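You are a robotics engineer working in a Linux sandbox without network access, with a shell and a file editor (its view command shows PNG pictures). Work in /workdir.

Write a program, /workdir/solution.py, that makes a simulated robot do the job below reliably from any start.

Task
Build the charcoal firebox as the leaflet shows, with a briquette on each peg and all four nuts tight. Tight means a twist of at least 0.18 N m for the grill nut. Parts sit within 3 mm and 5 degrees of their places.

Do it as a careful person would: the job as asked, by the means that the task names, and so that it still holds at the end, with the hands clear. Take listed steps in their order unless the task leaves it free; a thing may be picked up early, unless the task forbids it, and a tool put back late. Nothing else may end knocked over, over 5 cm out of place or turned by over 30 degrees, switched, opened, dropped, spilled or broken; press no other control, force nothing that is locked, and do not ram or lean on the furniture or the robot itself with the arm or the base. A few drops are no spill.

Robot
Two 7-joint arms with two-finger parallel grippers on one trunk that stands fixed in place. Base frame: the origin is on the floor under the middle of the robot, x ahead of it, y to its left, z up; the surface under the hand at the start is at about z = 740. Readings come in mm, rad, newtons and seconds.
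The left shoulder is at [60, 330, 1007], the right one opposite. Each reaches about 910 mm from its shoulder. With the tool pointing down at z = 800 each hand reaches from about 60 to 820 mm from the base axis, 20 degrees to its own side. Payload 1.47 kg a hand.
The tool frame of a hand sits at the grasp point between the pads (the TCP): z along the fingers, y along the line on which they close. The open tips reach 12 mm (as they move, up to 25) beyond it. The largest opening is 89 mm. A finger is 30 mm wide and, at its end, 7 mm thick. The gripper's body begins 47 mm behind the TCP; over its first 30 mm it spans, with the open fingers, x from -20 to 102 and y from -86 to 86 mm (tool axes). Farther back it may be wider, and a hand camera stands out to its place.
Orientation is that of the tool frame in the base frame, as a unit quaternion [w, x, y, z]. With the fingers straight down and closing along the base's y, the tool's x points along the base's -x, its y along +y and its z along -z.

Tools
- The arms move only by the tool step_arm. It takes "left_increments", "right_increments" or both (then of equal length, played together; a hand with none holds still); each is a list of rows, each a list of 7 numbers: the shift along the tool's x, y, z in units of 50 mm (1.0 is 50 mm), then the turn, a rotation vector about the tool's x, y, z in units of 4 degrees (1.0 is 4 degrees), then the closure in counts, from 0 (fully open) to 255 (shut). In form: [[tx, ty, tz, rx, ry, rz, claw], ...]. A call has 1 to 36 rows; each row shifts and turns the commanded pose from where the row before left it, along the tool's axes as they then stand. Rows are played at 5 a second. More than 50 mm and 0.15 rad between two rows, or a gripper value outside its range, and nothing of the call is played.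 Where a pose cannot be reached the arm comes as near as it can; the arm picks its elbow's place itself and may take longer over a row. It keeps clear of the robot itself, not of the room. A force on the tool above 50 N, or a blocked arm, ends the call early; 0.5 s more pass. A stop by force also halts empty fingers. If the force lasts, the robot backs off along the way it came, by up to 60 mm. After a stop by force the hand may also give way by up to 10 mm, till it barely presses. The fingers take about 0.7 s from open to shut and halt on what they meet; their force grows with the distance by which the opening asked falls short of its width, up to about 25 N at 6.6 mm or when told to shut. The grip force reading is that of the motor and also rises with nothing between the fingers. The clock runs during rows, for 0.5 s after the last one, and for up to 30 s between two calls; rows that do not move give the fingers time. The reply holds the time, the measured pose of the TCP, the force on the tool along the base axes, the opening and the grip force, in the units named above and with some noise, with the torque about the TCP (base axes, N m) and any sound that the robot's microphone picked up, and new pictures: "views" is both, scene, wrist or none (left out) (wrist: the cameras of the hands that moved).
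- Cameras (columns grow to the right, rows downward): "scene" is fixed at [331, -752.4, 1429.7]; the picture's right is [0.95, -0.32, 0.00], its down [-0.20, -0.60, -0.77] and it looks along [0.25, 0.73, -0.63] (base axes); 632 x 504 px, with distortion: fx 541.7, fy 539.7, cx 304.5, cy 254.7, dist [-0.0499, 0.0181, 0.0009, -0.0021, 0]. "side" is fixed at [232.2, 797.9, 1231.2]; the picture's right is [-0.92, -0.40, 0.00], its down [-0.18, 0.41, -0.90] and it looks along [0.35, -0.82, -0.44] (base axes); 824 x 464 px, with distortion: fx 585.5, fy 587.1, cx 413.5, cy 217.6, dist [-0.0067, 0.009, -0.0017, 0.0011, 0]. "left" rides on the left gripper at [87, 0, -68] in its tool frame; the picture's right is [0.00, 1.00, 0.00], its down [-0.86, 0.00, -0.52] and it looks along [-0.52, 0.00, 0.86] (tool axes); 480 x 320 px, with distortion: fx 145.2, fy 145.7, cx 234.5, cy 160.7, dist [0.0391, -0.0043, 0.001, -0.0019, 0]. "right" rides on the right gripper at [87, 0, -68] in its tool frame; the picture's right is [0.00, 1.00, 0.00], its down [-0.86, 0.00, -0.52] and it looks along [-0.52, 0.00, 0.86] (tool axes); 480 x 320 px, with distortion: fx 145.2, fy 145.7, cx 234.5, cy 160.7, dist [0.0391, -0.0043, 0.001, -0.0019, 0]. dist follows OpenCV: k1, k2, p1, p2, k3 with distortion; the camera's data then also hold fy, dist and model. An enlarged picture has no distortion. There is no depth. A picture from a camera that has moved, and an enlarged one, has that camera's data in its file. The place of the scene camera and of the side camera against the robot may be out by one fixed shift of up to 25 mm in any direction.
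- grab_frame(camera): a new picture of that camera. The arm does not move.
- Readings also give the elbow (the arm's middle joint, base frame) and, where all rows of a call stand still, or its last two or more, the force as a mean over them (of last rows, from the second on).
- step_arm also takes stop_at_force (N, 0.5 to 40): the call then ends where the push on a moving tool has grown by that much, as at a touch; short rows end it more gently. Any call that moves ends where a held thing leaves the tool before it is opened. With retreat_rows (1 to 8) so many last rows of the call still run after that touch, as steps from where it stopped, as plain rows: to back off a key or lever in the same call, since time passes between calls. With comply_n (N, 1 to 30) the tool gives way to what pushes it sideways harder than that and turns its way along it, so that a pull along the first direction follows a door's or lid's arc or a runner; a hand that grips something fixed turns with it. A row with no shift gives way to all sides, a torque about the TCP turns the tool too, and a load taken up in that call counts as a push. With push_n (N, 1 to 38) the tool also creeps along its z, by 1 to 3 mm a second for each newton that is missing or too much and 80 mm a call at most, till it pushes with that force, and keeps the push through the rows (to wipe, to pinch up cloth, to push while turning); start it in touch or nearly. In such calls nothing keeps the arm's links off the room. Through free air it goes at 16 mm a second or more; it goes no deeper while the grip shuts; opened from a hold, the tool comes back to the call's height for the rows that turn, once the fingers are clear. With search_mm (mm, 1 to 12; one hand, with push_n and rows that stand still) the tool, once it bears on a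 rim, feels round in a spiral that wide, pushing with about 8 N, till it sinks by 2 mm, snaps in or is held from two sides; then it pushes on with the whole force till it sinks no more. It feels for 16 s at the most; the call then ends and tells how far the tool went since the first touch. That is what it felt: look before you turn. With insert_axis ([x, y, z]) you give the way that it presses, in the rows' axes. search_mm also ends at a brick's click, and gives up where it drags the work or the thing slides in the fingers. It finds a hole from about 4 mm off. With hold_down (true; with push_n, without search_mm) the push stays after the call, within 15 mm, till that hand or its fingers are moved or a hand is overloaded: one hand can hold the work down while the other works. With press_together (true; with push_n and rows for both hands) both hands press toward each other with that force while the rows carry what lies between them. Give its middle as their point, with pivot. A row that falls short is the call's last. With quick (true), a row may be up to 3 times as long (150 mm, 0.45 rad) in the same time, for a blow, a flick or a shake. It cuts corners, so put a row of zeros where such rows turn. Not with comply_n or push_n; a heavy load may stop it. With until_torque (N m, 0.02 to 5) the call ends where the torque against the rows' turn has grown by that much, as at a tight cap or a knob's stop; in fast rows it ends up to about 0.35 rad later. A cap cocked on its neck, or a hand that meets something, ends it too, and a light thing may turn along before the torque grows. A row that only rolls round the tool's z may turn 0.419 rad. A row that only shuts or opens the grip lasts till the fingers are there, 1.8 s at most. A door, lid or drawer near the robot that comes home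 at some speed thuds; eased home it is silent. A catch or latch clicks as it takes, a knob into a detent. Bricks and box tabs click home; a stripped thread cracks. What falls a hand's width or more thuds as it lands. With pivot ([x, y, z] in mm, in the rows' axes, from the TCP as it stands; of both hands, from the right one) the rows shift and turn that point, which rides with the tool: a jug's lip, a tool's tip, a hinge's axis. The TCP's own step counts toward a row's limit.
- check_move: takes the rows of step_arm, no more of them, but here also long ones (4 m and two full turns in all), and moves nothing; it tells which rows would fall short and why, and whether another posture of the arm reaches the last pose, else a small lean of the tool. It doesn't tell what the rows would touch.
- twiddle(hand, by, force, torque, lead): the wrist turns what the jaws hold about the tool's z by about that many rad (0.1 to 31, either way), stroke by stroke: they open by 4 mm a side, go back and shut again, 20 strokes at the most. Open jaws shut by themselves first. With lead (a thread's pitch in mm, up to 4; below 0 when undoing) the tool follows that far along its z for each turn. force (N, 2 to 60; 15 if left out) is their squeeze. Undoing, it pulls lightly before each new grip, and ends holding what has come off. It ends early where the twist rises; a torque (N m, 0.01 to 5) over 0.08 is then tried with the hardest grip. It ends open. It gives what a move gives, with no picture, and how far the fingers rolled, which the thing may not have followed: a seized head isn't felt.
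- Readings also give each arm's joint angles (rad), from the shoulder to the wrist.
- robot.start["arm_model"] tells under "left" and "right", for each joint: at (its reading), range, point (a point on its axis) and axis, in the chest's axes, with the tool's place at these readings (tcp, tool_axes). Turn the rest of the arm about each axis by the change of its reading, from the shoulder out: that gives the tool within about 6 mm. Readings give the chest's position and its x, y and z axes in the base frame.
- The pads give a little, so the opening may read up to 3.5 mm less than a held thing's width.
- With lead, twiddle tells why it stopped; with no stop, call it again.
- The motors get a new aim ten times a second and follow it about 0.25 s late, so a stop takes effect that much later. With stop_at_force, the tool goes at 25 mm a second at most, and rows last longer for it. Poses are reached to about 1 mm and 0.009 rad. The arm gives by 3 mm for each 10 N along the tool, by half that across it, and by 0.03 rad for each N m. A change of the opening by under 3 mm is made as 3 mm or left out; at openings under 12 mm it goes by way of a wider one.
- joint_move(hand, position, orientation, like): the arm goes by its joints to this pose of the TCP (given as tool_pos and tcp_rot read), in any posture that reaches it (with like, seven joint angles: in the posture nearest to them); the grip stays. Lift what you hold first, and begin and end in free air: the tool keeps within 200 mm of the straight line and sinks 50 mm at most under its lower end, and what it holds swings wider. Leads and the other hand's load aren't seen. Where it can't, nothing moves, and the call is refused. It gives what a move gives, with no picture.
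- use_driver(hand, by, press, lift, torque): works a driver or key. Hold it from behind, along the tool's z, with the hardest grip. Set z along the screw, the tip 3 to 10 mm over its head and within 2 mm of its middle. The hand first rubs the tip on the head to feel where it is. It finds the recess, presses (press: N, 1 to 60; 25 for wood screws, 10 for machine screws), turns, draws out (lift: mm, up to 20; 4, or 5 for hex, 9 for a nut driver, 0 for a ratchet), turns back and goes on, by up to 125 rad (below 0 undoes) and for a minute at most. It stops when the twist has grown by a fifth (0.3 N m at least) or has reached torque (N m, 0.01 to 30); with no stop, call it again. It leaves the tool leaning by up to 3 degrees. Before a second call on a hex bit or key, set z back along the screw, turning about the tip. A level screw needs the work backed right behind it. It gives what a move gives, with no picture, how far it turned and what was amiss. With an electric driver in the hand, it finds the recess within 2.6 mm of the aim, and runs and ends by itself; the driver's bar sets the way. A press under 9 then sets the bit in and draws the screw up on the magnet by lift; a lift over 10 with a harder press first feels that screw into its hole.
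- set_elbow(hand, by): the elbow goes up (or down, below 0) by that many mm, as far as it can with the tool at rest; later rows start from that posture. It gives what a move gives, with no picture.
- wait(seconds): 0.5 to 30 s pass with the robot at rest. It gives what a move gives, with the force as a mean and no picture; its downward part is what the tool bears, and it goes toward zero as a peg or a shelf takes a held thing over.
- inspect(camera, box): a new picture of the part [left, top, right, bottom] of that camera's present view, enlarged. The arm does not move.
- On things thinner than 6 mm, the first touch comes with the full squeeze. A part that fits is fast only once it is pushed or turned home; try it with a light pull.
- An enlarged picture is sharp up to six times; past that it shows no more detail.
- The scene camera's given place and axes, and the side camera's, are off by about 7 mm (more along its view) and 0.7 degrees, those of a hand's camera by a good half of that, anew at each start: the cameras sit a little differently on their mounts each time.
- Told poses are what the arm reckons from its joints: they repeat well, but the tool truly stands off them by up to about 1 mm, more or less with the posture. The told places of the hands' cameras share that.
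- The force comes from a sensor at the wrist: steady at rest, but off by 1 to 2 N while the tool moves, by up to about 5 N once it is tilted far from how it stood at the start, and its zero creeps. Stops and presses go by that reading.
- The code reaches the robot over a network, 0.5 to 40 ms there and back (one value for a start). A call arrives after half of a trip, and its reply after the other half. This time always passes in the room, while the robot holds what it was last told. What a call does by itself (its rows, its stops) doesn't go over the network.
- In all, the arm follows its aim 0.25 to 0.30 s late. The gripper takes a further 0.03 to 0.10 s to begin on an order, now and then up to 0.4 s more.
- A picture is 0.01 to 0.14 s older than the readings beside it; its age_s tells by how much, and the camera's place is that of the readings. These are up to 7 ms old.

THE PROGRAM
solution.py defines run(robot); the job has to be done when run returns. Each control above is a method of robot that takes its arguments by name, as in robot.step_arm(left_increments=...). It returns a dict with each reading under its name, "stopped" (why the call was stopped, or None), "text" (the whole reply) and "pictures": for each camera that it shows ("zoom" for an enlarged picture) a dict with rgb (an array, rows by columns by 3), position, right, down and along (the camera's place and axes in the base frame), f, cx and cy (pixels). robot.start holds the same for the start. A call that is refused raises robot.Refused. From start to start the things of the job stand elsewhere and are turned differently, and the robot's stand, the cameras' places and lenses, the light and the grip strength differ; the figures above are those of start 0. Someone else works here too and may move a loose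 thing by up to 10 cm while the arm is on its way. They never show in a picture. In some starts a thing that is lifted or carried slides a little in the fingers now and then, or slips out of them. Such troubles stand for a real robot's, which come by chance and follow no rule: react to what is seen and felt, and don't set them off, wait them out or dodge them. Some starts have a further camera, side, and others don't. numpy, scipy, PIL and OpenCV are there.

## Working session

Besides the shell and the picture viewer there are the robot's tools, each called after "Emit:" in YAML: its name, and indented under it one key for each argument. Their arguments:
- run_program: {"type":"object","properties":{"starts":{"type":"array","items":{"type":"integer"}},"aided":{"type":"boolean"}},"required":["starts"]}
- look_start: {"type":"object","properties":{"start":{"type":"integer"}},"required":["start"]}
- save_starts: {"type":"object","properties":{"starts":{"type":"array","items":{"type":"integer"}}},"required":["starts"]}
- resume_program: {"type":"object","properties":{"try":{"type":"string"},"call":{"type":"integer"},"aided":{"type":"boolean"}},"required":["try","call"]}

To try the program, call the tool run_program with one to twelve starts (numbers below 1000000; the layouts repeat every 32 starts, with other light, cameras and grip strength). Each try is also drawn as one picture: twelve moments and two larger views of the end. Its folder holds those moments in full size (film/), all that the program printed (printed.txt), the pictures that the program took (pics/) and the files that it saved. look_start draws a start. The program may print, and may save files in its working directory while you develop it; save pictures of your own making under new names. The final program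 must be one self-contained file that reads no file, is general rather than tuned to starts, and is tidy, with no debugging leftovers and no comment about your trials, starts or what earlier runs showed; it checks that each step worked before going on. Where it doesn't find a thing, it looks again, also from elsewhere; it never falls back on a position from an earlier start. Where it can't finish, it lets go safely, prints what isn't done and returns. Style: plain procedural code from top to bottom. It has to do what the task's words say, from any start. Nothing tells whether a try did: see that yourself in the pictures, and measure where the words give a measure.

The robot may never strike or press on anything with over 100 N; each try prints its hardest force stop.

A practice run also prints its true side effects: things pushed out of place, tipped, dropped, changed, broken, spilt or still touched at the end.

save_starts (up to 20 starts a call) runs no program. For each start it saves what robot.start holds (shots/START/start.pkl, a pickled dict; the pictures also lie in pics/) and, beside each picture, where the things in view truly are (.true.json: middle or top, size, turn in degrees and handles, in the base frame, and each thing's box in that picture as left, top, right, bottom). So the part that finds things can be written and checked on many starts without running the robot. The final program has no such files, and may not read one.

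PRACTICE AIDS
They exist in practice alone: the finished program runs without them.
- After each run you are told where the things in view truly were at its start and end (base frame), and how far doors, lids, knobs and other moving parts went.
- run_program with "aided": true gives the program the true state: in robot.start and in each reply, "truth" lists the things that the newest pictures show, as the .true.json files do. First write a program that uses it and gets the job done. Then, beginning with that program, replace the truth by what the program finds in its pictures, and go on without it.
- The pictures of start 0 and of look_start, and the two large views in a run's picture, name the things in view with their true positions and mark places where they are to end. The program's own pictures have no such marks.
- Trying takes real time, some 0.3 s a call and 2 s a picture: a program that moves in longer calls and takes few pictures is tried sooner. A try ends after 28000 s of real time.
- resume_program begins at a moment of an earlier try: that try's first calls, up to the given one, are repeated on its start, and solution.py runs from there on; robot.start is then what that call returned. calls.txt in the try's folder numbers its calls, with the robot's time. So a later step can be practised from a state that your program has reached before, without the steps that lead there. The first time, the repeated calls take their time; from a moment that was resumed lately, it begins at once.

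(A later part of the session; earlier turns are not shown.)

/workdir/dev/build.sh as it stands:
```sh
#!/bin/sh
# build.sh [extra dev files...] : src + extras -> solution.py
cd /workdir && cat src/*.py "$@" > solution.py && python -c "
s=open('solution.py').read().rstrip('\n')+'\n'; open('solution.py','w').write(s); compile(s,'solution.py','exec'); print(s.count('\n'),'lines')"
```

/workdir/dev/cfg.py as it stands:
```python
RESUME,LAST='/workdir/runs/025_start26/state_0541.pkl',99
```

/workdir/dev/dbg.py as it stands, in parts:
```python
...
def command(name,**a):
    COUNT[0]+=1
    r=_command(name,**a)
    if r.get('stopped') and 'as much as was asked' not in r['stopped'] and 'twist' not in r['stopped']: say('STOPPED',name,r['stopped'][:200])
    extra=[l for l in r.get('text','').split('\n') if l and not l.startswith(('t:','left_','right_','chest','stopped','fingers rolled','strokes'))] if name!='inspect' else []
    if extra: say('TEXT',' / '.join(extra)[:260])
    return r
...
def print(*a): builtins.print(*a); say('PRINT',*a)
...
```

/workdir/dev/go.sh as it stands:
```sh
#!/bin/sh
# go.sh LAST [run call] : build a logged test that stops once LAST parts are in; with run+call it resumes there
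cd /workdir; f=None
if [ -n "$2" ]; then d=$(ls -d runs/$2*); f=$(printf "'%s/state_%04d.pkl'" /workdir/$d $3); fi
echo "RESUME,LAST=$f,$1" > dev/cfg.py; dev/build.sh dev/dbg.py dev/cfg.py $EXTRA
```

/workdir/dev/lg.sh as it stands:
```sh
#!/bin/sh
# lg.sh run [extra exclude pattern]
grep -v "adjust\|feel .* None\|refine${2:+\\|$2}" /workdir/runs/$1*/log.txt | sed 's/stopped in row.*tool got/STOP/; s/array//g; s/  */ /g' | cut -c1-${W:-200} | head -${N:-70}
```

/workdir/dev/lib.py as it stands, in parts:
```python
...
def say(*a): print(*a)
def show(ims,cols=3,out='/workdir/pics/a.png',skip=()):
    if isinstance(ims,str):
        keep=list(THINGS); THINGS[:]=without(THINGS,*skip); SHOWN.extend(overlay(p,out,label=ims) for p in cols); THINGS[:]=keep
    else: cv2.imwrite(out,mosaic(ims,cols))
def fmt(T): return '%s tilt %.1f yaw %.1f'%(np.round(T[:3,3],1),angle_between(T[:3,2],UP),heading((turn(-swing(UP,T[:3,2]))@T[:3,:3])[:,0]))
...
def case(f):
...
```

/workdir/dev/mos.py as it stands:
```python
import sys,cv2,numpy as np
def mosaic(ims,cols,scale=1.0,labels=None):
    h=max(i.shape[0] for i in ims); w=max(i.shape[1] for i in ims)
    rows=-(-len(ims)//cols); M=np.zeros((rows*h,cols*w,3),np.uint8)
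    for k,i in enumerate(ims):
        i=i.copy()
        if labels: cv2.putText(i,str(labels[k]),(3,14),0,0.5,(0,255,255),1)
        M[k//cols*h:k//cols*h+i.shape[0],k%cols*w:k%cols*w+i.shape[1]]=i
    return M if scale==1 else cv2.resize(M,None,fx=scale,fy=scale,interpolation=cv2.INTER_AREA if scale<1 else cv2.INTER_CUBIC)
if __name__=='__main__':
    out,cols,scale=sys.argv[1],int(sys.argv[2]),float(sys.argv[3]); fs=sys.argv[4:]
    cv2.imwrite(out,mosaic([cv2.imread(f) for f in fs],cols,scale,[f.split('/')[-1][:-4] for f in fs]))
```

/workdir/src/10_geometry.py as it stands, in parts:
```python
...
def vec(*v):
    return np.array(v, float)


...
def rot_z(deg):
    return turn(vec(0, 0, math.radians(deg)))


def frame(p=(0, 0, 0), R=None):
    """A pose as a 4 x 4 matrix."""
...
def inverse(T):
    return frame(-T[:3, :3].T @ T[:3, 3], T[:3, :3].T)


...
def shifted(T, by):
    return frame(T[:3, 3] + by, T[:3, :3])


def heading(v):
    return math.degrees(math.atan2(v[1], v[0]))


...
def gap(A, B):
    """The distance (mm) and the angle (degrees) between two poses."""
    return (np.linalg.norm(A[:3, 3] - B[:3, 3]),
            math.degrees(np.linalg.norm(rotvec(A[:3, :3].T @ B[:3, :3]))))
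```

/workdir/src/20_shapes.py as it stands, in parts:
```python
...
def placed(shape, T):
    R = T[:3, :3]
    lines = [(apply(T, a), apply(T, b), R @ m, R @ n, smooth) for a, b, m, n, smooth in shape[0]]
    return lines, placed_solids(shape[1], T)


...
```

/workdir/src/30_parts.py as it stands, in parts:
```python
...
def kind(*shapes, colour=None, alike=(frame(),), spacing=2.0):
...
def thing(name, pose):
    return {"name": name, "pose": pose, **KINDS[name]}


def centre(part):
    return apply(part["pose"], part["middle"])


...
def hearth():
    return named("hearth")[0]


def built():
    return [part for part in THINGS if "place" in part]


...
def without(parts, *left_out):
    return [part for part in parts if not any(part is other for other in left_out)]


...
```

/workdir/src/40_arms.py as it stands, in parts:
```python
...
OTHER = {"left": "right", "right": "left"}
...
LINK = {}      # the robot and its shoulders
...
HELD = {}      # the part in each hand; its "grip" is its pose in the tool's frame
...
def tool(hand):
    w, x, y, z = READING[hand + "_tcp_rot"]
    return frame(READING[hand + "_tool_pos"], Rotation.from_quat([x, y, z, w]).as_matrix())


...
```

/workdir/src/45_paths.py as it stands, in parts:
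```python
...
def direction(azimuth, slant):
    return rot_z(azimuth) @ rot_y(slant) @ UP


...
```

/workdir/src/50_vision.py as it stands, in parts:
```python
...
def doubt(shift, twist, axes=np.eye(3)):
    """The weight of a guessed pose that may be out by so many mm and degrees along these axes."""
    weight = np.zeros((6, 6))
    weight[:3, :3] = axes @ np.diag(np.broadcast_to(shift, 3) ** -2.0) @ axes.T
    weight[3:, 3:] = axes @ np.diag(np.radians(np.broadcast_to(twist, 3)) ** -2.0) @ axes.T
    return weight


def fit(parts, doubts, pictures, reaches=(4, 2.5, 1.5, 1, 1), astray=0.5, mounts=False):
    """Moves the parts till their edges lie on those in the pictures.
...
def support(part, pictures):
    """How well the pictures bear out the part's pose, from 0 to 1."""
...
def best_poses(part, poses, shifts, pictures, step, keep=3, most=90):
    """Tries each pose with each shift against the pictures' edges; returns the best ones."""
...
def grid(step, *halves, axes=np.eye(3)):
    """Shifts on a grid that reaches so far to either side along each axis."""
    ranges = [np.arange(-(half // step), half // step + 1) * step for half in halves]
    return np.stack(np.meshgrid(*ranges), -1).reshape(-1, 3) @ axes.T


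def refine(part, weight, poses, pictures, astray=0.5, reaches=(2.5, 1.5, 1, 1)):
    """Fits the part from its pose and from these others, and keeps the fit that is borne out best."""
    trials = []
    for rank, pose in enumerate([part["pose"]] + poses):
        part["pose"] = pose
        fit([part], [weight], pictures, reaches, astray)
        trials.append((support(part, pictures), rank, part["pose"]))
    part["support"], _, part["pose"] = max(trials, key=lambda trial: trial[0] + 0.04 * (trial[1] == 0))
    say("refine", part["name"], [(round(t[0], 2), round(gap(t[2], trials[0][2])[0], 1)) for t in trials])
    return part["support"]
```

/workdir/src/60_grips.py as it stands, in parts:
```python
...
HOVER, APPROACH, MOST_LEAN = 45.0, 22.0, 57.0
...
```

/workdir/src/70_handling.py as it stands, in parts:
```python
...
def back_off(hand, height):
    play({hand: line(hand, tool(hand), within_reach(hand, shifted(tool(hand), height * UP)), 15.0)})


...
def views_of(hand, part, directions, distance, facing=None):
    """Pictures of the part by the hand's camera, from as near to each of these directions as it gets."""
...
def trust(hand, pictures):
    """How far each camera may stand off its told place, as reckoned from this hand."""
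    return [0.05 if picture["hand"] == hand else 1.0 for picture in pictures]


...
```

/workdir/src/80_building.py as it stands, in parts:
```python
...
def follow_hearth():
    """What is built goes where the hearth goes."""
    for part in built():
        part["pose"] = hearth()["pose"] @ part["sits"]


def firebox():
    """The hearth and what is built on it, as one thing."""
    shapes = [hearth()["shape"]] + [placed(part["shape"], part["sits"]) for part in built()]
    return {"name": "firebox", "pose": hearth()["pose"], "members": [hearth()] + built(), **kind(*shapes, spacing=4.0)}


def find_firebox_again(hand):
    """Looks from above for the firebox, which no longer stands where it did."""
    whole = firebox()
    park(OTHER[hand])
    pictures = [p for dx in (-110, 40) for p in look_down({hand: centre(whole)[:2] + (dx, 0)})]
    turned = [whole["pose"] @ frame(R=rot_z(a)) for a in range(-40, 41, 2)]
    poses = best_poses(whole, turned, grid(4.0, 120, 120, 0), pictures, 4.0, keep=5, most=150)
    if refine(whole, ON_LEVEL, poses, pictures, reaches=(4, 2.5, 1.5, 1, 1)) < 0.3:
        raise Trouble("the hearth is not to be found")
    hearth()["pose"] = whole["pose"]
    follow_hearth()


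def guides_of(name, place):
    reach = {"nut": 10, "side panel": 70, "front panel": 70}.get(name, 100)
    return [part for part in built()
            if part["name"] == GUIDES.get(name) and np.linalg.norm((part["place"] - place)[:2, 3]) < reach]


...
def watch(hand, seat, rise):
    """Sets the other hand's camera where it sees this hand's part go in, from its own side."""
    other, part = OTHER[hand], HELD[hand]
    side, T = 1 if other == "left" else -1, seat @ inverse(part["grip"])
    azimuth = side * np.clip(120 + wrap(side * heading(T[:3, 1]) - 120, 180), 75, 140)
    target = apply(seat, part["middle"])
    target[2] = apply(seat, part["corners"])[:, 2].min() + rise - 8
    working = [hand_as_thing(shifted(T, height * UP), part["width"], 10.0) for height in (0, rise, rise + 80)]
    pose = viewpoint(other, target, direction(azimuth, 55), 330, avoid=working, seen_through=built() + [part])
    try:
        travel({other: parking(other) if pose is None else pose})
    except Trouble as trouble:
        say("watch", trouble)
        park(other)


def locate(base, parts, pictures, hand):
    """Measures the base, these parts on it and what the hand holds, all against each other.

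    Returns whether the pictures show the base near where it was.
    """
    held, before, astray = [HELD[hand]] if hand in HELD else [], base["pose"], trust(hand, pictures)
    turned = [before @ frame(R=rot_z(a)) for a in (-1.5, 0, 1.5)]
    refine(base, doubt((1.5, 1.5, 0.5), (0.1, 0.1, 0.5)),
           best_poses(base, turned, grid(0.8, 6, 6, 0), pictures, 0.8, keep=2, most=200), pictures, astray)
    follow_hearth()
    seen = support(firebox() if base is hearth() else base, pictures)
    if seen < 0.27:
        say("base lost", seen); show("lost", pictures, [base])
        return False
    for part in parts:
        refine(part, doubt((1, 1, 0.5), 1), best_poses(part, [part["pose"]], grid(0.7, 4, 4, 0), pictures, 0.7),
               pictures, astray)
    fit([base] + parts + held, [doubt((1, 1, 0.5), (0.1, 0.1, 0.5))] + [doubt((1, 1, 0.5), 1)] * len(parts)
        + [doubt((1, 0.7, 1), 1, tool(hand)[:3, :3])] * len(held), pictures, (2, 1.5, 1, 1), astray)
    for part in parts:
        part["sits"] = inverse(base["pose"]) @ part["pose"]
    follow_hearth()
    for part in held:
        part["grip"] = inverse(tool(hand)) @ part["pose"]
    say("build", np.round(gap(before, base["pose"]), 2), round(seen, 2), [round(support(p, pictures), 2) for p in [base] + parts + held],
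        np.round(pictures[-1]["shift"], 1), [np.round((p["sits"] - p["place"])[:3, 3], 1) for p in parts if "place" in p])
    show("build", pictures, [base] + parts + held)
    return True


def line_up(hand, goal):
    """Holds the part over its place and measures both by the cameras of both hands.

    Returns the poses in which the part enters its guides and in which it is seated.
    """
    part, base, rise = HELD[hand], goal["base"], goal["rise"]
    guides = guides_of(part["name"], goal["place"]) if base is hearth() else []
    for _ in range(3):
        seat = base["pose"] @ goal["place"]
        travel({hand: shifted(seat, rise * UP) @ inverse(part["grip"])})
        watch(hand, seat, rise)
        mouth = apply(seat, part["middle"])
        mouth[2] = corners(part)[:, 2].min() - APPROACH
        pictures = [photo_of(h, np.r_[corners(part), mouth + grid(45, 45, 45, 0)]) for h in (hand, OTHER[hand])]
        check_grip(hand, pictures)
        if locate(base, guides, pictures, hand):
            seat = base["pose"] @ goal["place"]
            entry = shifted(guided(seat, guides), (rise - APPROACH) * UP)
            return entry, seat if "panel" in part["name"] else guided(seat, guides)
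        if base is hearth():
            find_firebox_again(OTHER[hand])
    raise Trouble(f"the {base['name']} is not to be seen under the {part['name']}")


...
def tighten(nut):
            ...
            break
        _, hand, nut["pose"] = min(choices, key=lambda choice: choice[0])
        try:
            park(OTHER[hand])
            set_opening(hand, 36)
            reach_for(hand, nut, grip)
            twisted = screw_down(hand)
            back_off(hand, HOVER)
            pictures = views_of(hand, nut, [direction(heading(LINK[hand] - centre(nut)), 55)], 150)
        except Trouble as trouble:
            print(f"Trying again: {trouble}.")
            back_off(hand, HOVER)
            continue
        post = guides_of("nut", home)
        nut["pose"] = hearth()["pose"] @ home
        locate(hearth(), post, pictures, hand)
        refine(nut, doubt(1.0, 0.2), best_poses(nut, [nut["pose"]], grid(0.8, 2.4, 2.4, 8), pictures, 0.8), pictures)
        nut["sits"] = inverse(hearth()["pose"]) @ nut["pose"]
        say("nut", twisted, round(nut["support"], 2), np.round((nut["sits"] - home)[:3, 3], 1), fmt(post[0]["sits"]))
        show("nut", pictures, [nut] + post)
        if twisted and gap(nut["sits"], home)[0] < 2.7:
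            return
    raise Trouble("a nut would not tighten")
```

```bash
cd /workdir; N=130 dev/lg.sh 029 "STATE\|grip\|shut\|last look"
```

```text
 542 728.4 TEXT right joints allow a turn about the tool's z of: [3.491, -3.665]
 543 735.1 TEXT left joints allow a turn about the tool's z of: [1.92, -2.793]
 545 739.5 TEXT left joints allow a turn about the tool's z of: [3.84, -2.793]
 546 739.5 refit nut [0.62, 0.62] [ 0.4 -0.1 -1.7] [377.1 326.4 740.1] tilt 1.5 yaw 6.0
 546 739.5 plan nut left 0.7 37.5 [376.3 326.4 769. ] tilt 1.5 yaw -174.0 hearth [579.8 89.3 895.1] tilt 0.0 yaw 149.9
 547 741.0 TEXT left joints allow a turn about the tool's z of: [3.84, -2.793]
 548 743.3 TEXT left joints allow a turn about the tool's z of: [2.967, -3.84]
 550 744.4 TEXT left joints allow a turn about the tool's z of: [2.967, -3.84]
 551 746.2 TEXT left joints allow a turn about the tool's z of: [2.967, -3.84]
 552 747.3 TEXT left joints allow a turn about the tool's z of: [2.967, -3.84]
 553 748.7 TEXT left joints allow a turn about the tool's z of: [2.967, -3.84]
 554 750.4 TEXT left joints allow a turn about the tool's z of: [2.967, -3.84]
 555 751.4 TEXT left joints allow a turn about the tool's z of: [2.967, -3.84]
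 557 754.5 TEXT left joints allow a turn about the tool's z of: [2.793, -3.84]
 558 757.8 TEXT right joints allow a turn about the tool's z of: [3.665, -3.142]
 560 757.8 build [0.29 0.05] 0.53 [0.41, 0.72, 0.64] [ 0.1 -0.1 0.1] [([ 0.5, -0.1, 0.3])]
 561 760.4 TEXT left joints allow a turn about the tool's z of: [2.793, -3.84]
 562 761.1 TEXT left joints allow a turn about the tool's z of: [2.793, -3.84]
 563 761.9 TEXT left joints allow a turn about the tool's z of: [2.793, -3.84]
 564 762.6 TEXT left joints allow a turn about the tool's z of: [2.793, -3.84]
 565 765.0 TEXT left joints allow a turn about the tool's z of: [2.793, -3.84]
 565 765.0 peck (0, 0) -4.4
 566 766.3 TEXT left joints allow a turn about the tool's z of: [2.793, -3.84]
 566 766.3 short 1.2
 567 767.7 TEXT left joints allow a turn about the tool's z of: [2.793, -3.84]
 568 768.9 TEXT left joints allow a turn about the tool's z of: [2.793, -3.84]
 570 768.9 build [0.17 0.09] 0.59 [0.42, 0.61] [ 0.2 -0.2 0.5] []
 570 768.9 seat nut 0.61 0.5 0.6
 571 772.6 TEXT right joints allow a turn about the tool's z of: [3.491, -3.665]
 572 773.5 TEXT left joints allow a turn about the tool's z of: [2.793, -3.84]
 573 774.5 TEXT left joints allow a turn about the tool's z of: [2.793, -3.84]
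 575 775.5 TEXT left joints allow a turn about the tool's z of: [2.793, -3.84]
 576 776.3 TEXT left joints allow a turn about the tool's z of: [2.793, -3.84]
 577 777.0 TEXT left joints allow a turn about the tool's z of: [2.793, -3.84]
 578 779.0 TEXT left joints allow a turn about the tool's z of: [2.793, -3.84]
 579 780.1 TEXT left joints allow a turn about the tool's z of: [2.793, -3.84]
 580 830.5 twiddle None fingers rolled: 13.998 / strokes: 6
 581 882.2 twiddle None fingers rolled: 13.998 / strokes: 6
 582 936.7 twiddle the twist at the wrist rose to the torque asked for fingers rolled: 9.826 / strokes: 6 / stopped: the twist at the wrist rose to the torque asked for
 583 949.7 twiddle the twist at the wrist rose to the torque asked for fingers rolled: 0.017 / strokes: 2 / stopped: the twist at the wrist rose to the torque asked for
 584 950.8 TEXT left joints allow a turn about the tool's z of: [2.793, -3.665]
 585 955.6 TEXT left joints allow a turn about the tool's z of: [1.396, -6.283]
 586 955.6 build [0. 0.] 0.37 [0.0, 0.43] [-0. -0. -0.] [([-0.2, 0. , 0.3])]
 586 955.6 nut True 0.57 [ 0. -0.4 0.8] [59.8 60. 12.3] tilt 0.1 yaw -0.4
 587 964.1 TEXT left joints allow a turn about the tool's z of: [5.411, -1.047]
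 588 966.5 TEXT left joints allow a turn about the tool's z of: [6.283, 0.0]
 590 969.0 TEXT left joints allow a turn about the tool's z of: [5.411, -1.396]
 591 969.0 refit nut [0.24, 0.32] [-6.7 7.6 -8.1] [514.7 554.7 746.1] tilt 9.7 yaw 0.7
 591 969.0 PRINT Looking again: the nut is not where it was.
 592 973.4 TEXT left joints allow a turn about the tool's z of: [2.269, -4.538]
 594 974.8 TEXT left joints allow a turn about the tool's z of: [2.618, -4.363]
 596 976.1 TEXT left joints allow a turn about the tool's z of: [2.269, -3.665]
 597 976.1 look around nut [522.28 546.33 761.12]
 597 976.1 find nut 0.51 0.44 [516.2 547.4 747.3] tilt 46.4 yaw -176.7
 597 976.1 find nut 0.4 0.15 [516.8 738.1 740.3] tilt 13.2 yaw -0.2
 597 976.1 find nut 0.4 0.03 [506.1 764.3 751.2] tilt 80.1 yaw -81.0
 597 976.1 find nut 0.35 0.04 [686.5 701.7 746.9] tilt 48.7 yaw 120.6
 597 976.1 find nut 0.22 0.03 [699.1 725.9 752.6] tilt 90.7 yaw -77.6
 598 980.1 TEXT left joints allow a turn about the tool's z of: [4.189, -1.745]
 600 983.8 TEXT left joints allow a turn about the tool's z of: [5.411, -1.396]
 601 983.8 refit nut [0.57, 0.57] [-0.2 -1.4 -0.1] [515.9 545.7 747.4] tilt 49.1 yaw 179.3
 601 983.8 plan nut left 16.4 37.5 [515.9 563.7 773.3] tilt 29.1 yaw -90.7 hearth [573. 211.3 896.8] tilt 20.0 yaw 164.8
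 602 985.5 TEXT left joints allow a turn about the tool's z of: [5.411, -1.396]
 603 987.4 TEXT left joints allow a turn about the tool's z of: [4.712, -2.269]
 605 988.4 TEXT left joints allow a turn about the tool's z of: [4.712, -2.269]
 606 990.4 TEXT left joints allow a turn about the tool's z of: [4.712, -2.443]
 607 991.7 TEXT left joints allow a turn about the tool's z of: [4.712, -2.443]
 608 992.9 TEXT left joints allow a turn about the tool's z of: [4.712, -2.443]
 609 994.6 TEXT left joints allow a turn about the tool's z of: [4.712, -2.269]
 610 995.6 TEXT left joints allow a turn about the tool's z of: [4.712, -2.269]
 612 999.3 TEXT left joints allow a turn about the tool's z of: [3.84, -2.967]
 613 1002.9 TEXT right joints allow a turn about the tool's z of: [1.396, -5.76]
 615 1002.9 build [0.09 0.1 ] 0.48 [0.5, 0.59, 0.49] [-0.6 -0.1 -0.4] [([-0.4, 0.1, 0.4])]
 616 1004.9 TEXT left joints allow a turn about the tool's z of: [3.84, -2.967]
 617 1005.7 TEXT left joints allow a turn about the tool's z of: [3.84, -2.967]
 618 1008.0 TEXT left joints allow a turn about the tool's z of: [3.84, -2.967]
 618 1008.0 peck (0, 0) -5.5
 619 1009.2 TEXT left joints allow a turn about the tool's z of: [3.84, -2.967]
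 619 1009.2 short 0.2
 620 1010.5 TEXT left joints allow a turn about the tool's z of: [3.84, -2.967]
 621 1011.7 TEXT left joints allow a turn about the tool's z of: [3.84, -2.967]
 623 1011.7 build [0.52 0.02] 0.49 [0.5, 0.61] [-0.2 -0.3 -0.8] []
 623 1011.7 seat nut 0.61 1.3 0.3
 624 1015.5 TEXT right joints allow a turn about the tool's z of: [3.491, -3.665]
 625 1016.4 TEXT left joints allow a turn about the tool's z of: [3.84, -2.967]
 626 1017.8 TEXT left joints allow a turn about the tool's z of: [3.665, -2.967]
 628 1018.8 TEXT left joints allow a turn about the tool's z of: [3.665, -2.967]
 629 1021.0 TEXT left joints allow a turn about the tool's z of: [3.665, -2.967]
 630 1022.1 TEXT left joints allow a turn about the tool's z of: [3.665, -2.967]
 631 1073.0 twiddle None fingers rolled: 13.998 / strokes: 6
 632 1123.8 twiddle None fingers rolled: 13.998 / strokes: 6
 633 1178.7 twiddle the twist at the wrist rose to the torque asked for fingers rolled: 9.809 / strokes: 6 / stopped: the twist at the wrist rose to the torque asked for
 634 1186.8 twiddle None fingers rolled: 1.204 / strokes: 2
 635 1188.1 TEXT left joints allow a turn about the tool's z of: [1.571, -4.712]
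 636 1191.4 TEXT left joints allow a turn about the tool's z of: [3.491, -6.283]
 637 1191.4 build [0. 0.] 0.35 [0.0, 0.64] [ 0. 0. -0.] [([0.8, 1.9, 0.3])]
 637 1191.4 nut True 0.54 [ 0.4 -0.1 2.1] [-59.2 61.9 12.3] tilt 0.3 yaw -4.0
 638 1196.2 TEXT left joints allow a turn about the tool's z of: [3.84, -2.269]
 640 1198.7 TEXT left joints allow a turn about the tool's z of: [4.189, -3.491]
 641 1198.7 refit nut [0.57, 0.58] [ 0. -0. -1.8] [531. 434.1 747.4] tilt 0.5 yaw -2.4
 641 1198.7 plan nut left 0.1 37.5 [530.8 434.1 776.3] tilt 0.5 yaw -167.4 hearth [459.7 89.4 895.4] tilt 0.1 yaw 149.8
 642 1199.8 TEXT left joints allow a turn about the tool's z of: [4.189, -3.491]
 643 1201.6 TEXT left joints allow a turn about the tool's z of: [3.84, -2.967]
 645 1202.6 TEXT left joints allow a turn about the tool's z of: [3.84, -2.967]
 646 1204.5 TEXT left joints allow a turn about the tool's z of: [3.84, -2.967]
 647 1205.7 TEXT left joints allow a turn about the tool's z of: [3.84, -3.84]
 648 1206.8 TEXT left joints allow a turn about the tool's z of: [3.84, -3.84]
 649 1208.6 TEXT left joints allow a turn about the tool's z of: [3.84, -2.967]
 650 1209.5 TEXT left joints allow a turn about the tool's z of: [3.84, -2.967]
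 652 1212.6 TEXT left joints allow a turn about the tool's z of: [2.967, -3.84]
 653 1216.3 TEXT right joints allow a turn about the tool's z of: [0.524, -6.109]
 655 1216.3 build [0.43 0.04] 0.45 [0.42, 0.71, 0.65] [ 0. -0.8 -1.1] [([ 0.2, -0.3, -0.1])]
 656 1218.2 TEXT left joints allow a turn about the tool's z of: [2.967, -3.84]
 657 1218.9 TEXT left joints allow a turn about the tool's z of: [2.967, -3.84]
 658 1219.7 TEXT left joints allow a turn about the tool's z of: [2.967, -3.84]
 659 1220.5 TEXT left joints allow a turn about the tool's z of: [2.967, -3.84]
 660 1221.2 TEXT left joints allow a turn about the tool's z of: [2.967, -3.84]
 661 1223.5 TEXT left joints allow a turn about the tool's z of: [2.967, -3.84]
 661 1223.5 peck (0, 0) -5.7
 662 1224.5 TEXT left joints allow a turn about the tool's z of: [2.967, -3.84]
 662 1224.5 short -0.1
 663 1225.9 TEXT left joints allow a turn about the tool's z of: [2.967, -3.84]
 664 1227.0 TEXT left joints allow a turn about the tool's z of: [2.967, -3.84]
 666 1227.0 build [1.24 0.12] 0.41 [0.42, 0.64] [ 0.3 -0. -0.7] []
 666 1227.0 seat nut 0.64 1.9 1.0
 667 1231.0 TEXT right joints allow a turn about the tool's z of: [3.491, -3.665]
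 668 1232.0 TEXT left joints allow a turn about the tool's z of: [2.967, -3.84]
 669 1232.9 TEXT left joints allow a turn about the tool's z of: [2.967, -3.84]
 671 1233.9 TEXT left joints allow a turn about the tool's z of: [2.967, -3.84]
 672 1235.7 TEXT left joints allow a turn about the tool's z of: [2.967, -3.84]
```

```bash
cd /workdir; sed -i "s/'fingers rolled','strokes'))\]/'fingers rolled','strokes','left joints allow','right joints allow'))]/" dev/dbg.py; N=130 dev/lg.sh 029 "STATE\|grip\|shut\|last look\|TEXT" | awk '$1>672'; ls runs/029*/v*build.jpg | tail -8
```

```text
 674 1287.2 twiddle None fingers rolled: 13.998 / strokes: 6
 675 1346.7 twiddle None fingers rolled: 13.998 / strokes: 6
 676 1384.4 twiddle the twist at the wrist rose to the torque asked for fingers rolled: 8.186 / strokes: 5 / stopped: the twist at the wrist rose to the torque asked for
 677 1397.8 twiddle the twist at the wrist rose to the torque asked for fingers rolled: 0.017 / strokes: 2 / stopped: the twist at the wrist rose to the torque asked for
 680 1402.0 build [0. 0.] 0.32 [0.07, 0.77] [ 0. 0. -0.] [([ 0.5, -0.7, 0.2])]
 680 1402.0 nut True 0.57 [-0. 0.1 1.6] [ 60.5 -60.7 12.2] tilt 0.8 yaw -2.6
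 684 1411.2 refit nut [0.59, 0.6] [-0.2 -0.2 -1.8] [597. 601. 740.1] tilt 0.7 yaw -1.5
 684 1411.2 plan nut left 0.7 37.5 [596.7 600.8 769. ] tilt 0.7 yaw -136.5 hearth [460.5 210.6 895.4] tilt 0.0 yaw 164.9
 698 1429.6 build [4.37 1.65] 0.37 [0.4, 0.52, 0.7] [-0.2 0.3 0.3] [([-1.6, -2. , 0.2])]
 704 1436.5 feel left STOP [ 0.2 -0.8 7.3] [-0.6 0.2 0.2]
 704 1436.5 peck (0, 0) -0.0
 711 1442.8 feel left STOP [ 1. -0.4 6.7] [-0.7 0.4 0. ]
 711 1442.8 peck (1.2, 0) 0.1
 718 1449.2 feel left STOP [ 0.6 -0.1 7.5] [-0.8 0.1 0.4]
 718 1449.2 peck (-1.2, 0) -0.2
 722 1453.7 feel left STOP [-0.2 -0. 2. ] [-0.7 0.4 -0.1]
 722 1453.7 peck (0, 1.2) -5.1
 722 1453.7 short 0.5
 726 1455.8 build [7.92 1.5 ] 0.28 [0.02, 0.69] [-0.4 -0.4 0.1] []
 726 1455.8 seat nut 0.69 5.9 0.4
 726 1455.8 PRINT Trying again: the nut sits 5.9 mm and 0.4 degrees off its place.
 731 1464.0 refit nut [0.61, 0.06] [ 0.5 0. -0.1] [460.7 209.8 866.5] tilt 1.7 yaw 68.4
 731 1464.0 plan nut left 0.5 37.5 [459.9 210.1 895.4] tilt 1.7 yaw 158.4 hearth [459.4 204. 895.4] tilt 0.0 yaw 161.7
 746 1480.7 build [0.63 0.02] 0.27 [0.22, 0.5, 0.67] [-0.7 -0.2 0.1] [([-6.2, 2.2, 0.4])]
 750 1486.6 peck (0, 0) -4.7
 751 1487.9 short 0.8
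 755 1490.4 base lost 0.2655549591965007
 755 1490.4 seat nut 0.45 13.3 0.1
 755 1490.4 PRINT Trying again: the nut sits 13.3 mm and 0.1 degrees off its place.
 760 1497.8 refit nut [0.64, 0.45] [ 0.2 0.5 -0.8] [460.4 209.8 865.7] tilt 0.9 yaw -102.1
 760 1497.8 plan nut right 1.7 37.5 [460.9 209.9 894.6] tilt 0.9 yaw -132.1 hearth [453.8 197.8 895.4] tilt 0.0 yaw -123.3
 776 1518.3 base lost 0.2601790684474379
 786 1542.6 build [0.88 0.64] 0.39 [0.41, 0.69, 0.65] [-0. 0.4 0. ] [([-0.4, 0.3, 0.2])]
 792 1550.4 feel right STOP [-0.2 0.4 0.8] [-0.6 0.3 -0.8]
 792 1550.4 peck (0, 0) -5.6
 792 1550.4 short -0.0
 796 1552.5 build [0.32 0.18] 0.38 [0.44, 0.64] [ 0.1 0.5 -0.3] []
 796 1552.5 seat nut 0.64 0.4 0.1
 805 1613.0 twiddle None fingers rolled: 13.998 / strokes: 6
 806 1672.6 twiddle None fingers rolled: 13.998 / strokes: 6
 807 1719.3 twiddle the twist at the wrist rose to the torque asked for fingers rolled: 9.652 / strokes: 6 / stopped: the twist at the wrist rose to the torque asked for
 808 1731.9 twiddle the twist at the wrist rose to the torque asked for fingers rolled: 0.017 / strokes: 2 / stopped: the twist at the wrist rose to the torque asked for
 812 1738.7 build [0. 0.] 0.4 [0.0, 0.71] [-0. 0. 0.] [([-0.8, 1. , 0.1])]
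 812 1738.7 nut True 0.59 [-0.9 1.1 0.1] [-60.8 -59. 12.1] tilt 0.4 yaw 176.5
 812 1738.7 PRINT The firebox is built and its four nuts are tight.
runs/029_start26/v0666_build.jpg
runs/029_start26/v0680_build.jpg
runs/029_start26/v0698_build.jpg
runs/029_start26/v0726_build.jpg
runs/029_start26/v0746_build.jpg
runs/029_start26/v0786_build.jpg
runs/029_start26/v0796_build.jpg
runs/029_start26/v0812_build.jpg
```

```bash
cd /workdir; python dev/mos.py pics/a.png 1 1 runs/029*/v0698_build.jpg runs/029*/v0726_build.jpg runs/029*/v0812_nut.jpg; grep "^ 698" runs/029*/log.txt | cut -c1-200
```

```text
 698 1429.6 refine nut [(0.71, 0.0), (0.71, 0.0), (0.7, 0.4), (0.69, 1.1)]
 698 1429.6 grip [ 0.2 -0.3  0.1] [ 0.1 -0.   0.1]
 698 1429.6 refine hearth [(0.28, 0.0), (0.4, 3.6), (0.2, 4.6)]
 698 1429.6 refine post [(0.54, 0.0), (0.57, 0.7)]
 698 1429.6 build [4.37 1.65] 0.37 [0.4, 0.52, 0.7] [-0.2  0.3  0.3] [array([-1.6, -2. ,  0.2])]
 698 1429.6 adjust [  1.73  -1.91 -18.78] 2.35 [-0.16  0.23 -3.16]
```

View /workdir/pics/a.png

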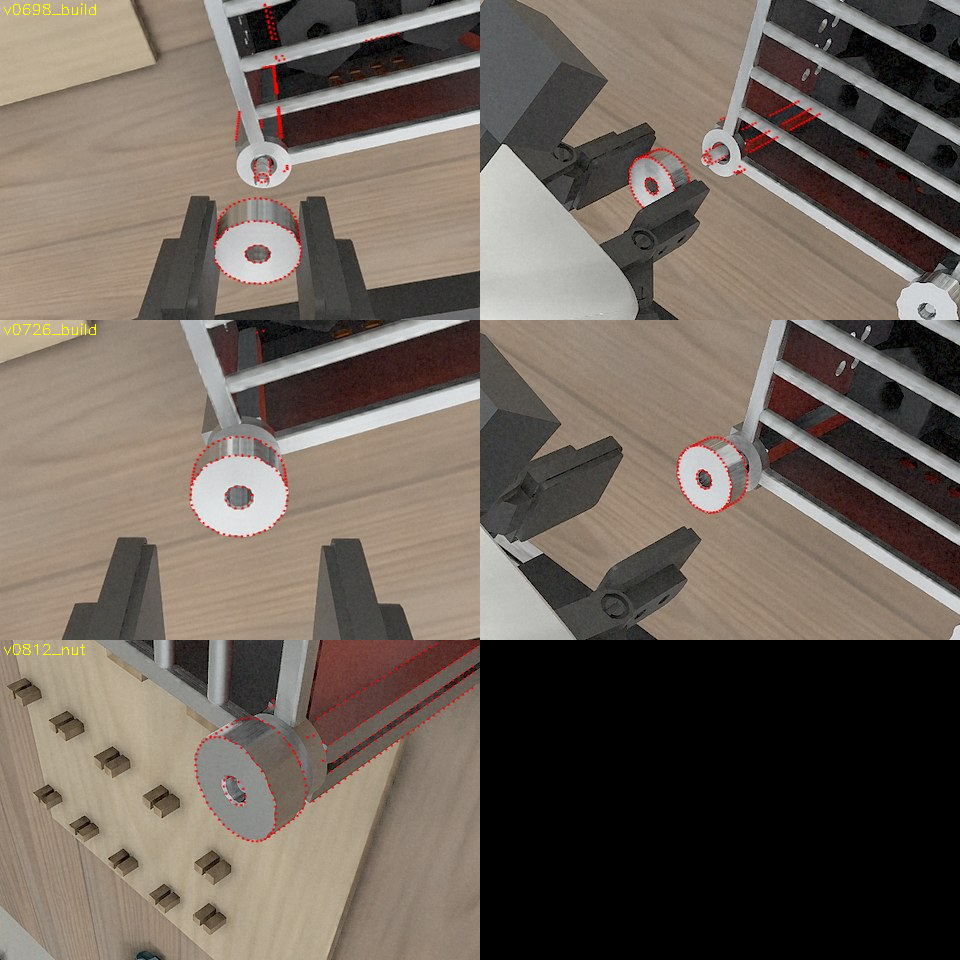

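```bash
cd /workdir; python - <<'E'
def sub(f,a,b):
    s=open(f).read(); assert a in s,(f,a); open(f,'w').write(s.replace(a,b,1))
def cut(f,a,b,new):
    s=open(f).read(); i=s.index(a); j=s.index(b,i) if b else len(s); open(f,'w').write(s[:i]+new+s[j:])
f='src/80_building.py'
cut(f,'def firebox():','def find_firebox_again','''def firebox(left_out=()):
    """The hearth and what is built on it, as one thing."""
    parts = without(built(), *left_out)
    shapes = [hearth()["shape"]] + [placed(part["shape"], part["sits"]) for part in parts]
    return {"name": "firebox", "pose": hearth()["pose"], "members": [hearth()] + parts, **kind(*shapes, spacing=3.0)}


''')
cut(f,'    held, before, astray','def line_up','''    held, before, astray = [HELD[hand]] if hand in HELD else [], base["pose"], trust(hand, pictures)
    whole = firebox() if base is hearth() else dict(base, members=[base])
    turned = [before @ frame(R=rot_z(a)) for a in (-1.5, 0, 1.5)]
    poses = best_poses(whole, turned, grid(0.8, 6, 6, 0), pictures, 0.8, keep=2, most=300)
    if refine(whole, doubt((1.5, 1.5, 0.5), (0.1, 0.1, 0.5)), poses, pictures, astray) < 0.3:
        say("base lost", whole["support"]); show("lost", pictures, [whole])
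        return False
    base["pose"], seen = whole["pose"], whole["support"]
    follow_hearth()
    for part in parts:
        refine(part, doubt((1, 1, 0.5), 1), best_poses(part, [part["pose"]], grid(0.7, 4, 4, 0), pictures, 0.7),
               pictures, astray)
    whole = firebox(parts) if base is hearth() else whole
    fit([whole] + parts + held, [doubt((0.7, 0.7, 0.4), (0.1, 0.1, 0.3))] + [doubt((1, 1, 0.5), 1)] * len(parts)
        + [doubt((1, 0.7, 1), 1, tool(hand)[:3, :3])] * len(held), pictures, (2, 1.5, 1, 1), astray)
    base["pose"] = whole["pose"]
    for part in parts:
        part["sits"] = inverse(base["pose"]) @ part["pose"]
    follow_hearth()
    for part in held:
        part["grip"] = inverse(tool(hand)) @ part["pose"]
    say("build", np.round(gap(before, base["pose"]), 2), round(seen, 2), [round(support(p, pictures), 2) for p in parts + held],
        np.round(pictures[-1]["shift"], 1), [np.round((p["sits"] - p["place"])[:3, 3], 1) for p in parts if "place" in p])
    show("build", pictures, [whole] + parts + held)
    return True


''')
E
cd dev; cat > c9.py <<'E'
from lib import *
import lib
lib.show=lambda *a:None
lib.say=lambda *a:(print(*a) if a[0]!='refine' else None)
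for f in sorted(glob.glob('../runs/029*/case_*locate.pkl'))[:11]:
    a=case(f); t=time.time(); print(f[-16:-11],end=' '); locate(*a); 
    w=firebox(); v=[]
    for d in ((25,10),(-12,40),(60,-30)):
        q=dict(w,pose=shifted(w['pose'],vec(*d,0))); v.append(refine(q,doubt((1.5,1.5,.5),(.1,.1,.5)),best_poses(q,[q['pose']],grid(.8,6,6,0),a[2],.8,keep=2,most=300),a[2]))
    print('    ',fmt(hearth()['pose']),'false',np.round(v,2))
E
time python c9.py 2>&1 | sed 's/np.float64//g; s/array//g'
```

```text
_0560 build [1.31 0.22] 0.62 [(0.72), (0.65)] [-0.   0.3 -0.4] [([ 0. , -0.6, -0.1])]
     [520.6 148.7 740.5] tilt 0.2 yaw -90.1 false [0.27 0.27 0.21]
_0570 build [0.79 0.09] 0.61 [(0.62)] [0.3 0.1 0.6] []
     [520.5 149.3 740.5] tilt 0.1 yaw -90.2 false [0.27 0.27 0.21]
_0586 build [0.42 0.45] 0.45 [(0.39)] [ 0. -0. -0.] [([ 0.4, -0.3,  0.2])]
     [520.6 149.2 740. ] tilt 0.1 yaw -89.8 false [0.35 0.22 0.32]
_0615 build [0.37 1.02] 0.57 [(0.54), (0.49)] [-0.5 -1.2  1.3] [([0.8, 1.9, 1. ])]
     [519.9 149.3 739.8] tilt 0.1 yaw -89.2 false [0.36 0.22 0.29]
_0623 build [0.45 0.74] 0.57 [(0.5)] [-0.4  0.9 -0.2] []
     [520.  148.9 740.1] tilt 0.2 yaw -89.5 false [0.36 0.18 0.27]
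_0637 build [1.67 0.24] 0.41 [(0.64)] [ 0.  0. -0.] [([-0.1,  0.5,  0.2])]
     [521.3 148.4 740.1] tilt 0.1 yaw -90.4 false [0.17 0.22 0.24]
_0655 build [0.67 0.55] 0.6 [(0.71), (0.66)] [ 0.5  0.8 -2. ] [([-0.3, -1.3,  0.4])]
     [520.2 149.5 739.7] tilt 0.1 yaw -89.7 false [0.34 0.27 0.31]
_0666 build [1.46 0.58] 0.59 [(0.64)] [ 1.5  1.7 -1.9] []
     [520.8 150.6 740.1] tilt 0.3 yaw -89.8 false [0.34 0.26 0.34]
_0680 build [0.89 0.16] 0.5 [(0.77)] [ 0.  0. -0.] [([ 0.5, -1.2,  0.1])]
     [521.2 150.3 740.2] tilt 0.1 yaw -90.1 false [0.31 0.3  0.24]
_0698 build [0.86 0.64] 0.61 [(0.62), (0.7)] [-0.9  0.3 -0.5] [([-0.6, -0.5,  0.2])]
     [520.4 149.7 739.9] tilt 0.1 yaw -89.5 false [0.42 0.25 0.39]
_0726 build [2.12 2.12] 0.66 [(0.68)] [-0.5 -0.2 -0.2] []
     [520.  147.8 739.8] tilt 0.1 yaw -89.6 false [0.39 0.25 0.4 ]
real	0m33.401s
user	0m58.912s
sys	0m3.417s
```

```bash
cd /workdir; python - <<'E'
def sub(f,a,b):
    s=open(f).read(); assert a in s,(f,a); open(f,'w').write(s.replace(a,b,1))
def cut(f,a,b,new):
    s=open(f).read(); i=s.index(a); j=s.index(b,i) if b else len(s); open(f,'w').write(s[:i]+new+s[j:])
f='src/80_building.py'
sub(f,'''    held, before, astray = [HELD[hand]] if hand in HELD else [], base["pose"], trust(hand, pictures)
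''','''    held, astray = [HELD[hand]] if hand in HELD else [], trust(hand, pictures)
    before = base["pose"] = frame(base["pose"][:3, 3], rot_z(heading(base["pose"][:, 0])))
''')
sub(f,'astray) < 0.3:','astray) < 0.33:')
sub(f,'''    for _ in range(3):
        entry, seat = line_up(hand, goal)
''','''    for attempt in range(3):
        if attempt == 2 and goal["base"] is hearth():
            back_off(hand, HOVER)
            find_firebox_again(OTHER[hand])
        entry, seat = line_up(hand, goal)
''')
cut(f,'            pictures = views_of(hand, nut,','        except Trouble','''            sides = [direction(heading(LINK[hand] - centre(nut)) + a, 50) for a in (-45, 45)]
            pictures = views_of(hand, nut, sides, 190)
''')
cut(f,'        post = guides_of("nut", home)','        if twisted and','''        poses = best_poses(nut, [hearth()["pose"] @ home], grid(0.8, 3, 3, 8), pictures, 0.8)
        refine(nut, doubt(1.0, 0.2), poses, pictures)
        nut["sits"] = inverse(hearth()["pose"]) @ nut["pose"]
        locate(hearth(), [nut], pictures, hand)
        say("nut", twisted, round(nut["support"], 2), np.round((nut["sits"] - home)[:3, 3], 1))
''')
sub('src/50_vision.py','''(round(t[0], 2), round(gap(t[2], trials[0][2])[0], 1))''','''(round(float(t[0]), 2), round(float(gap(t[2], trials[0][2])[0]), 1))''')
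E
dev/go.sh 99
```

```text
1992 lines
```

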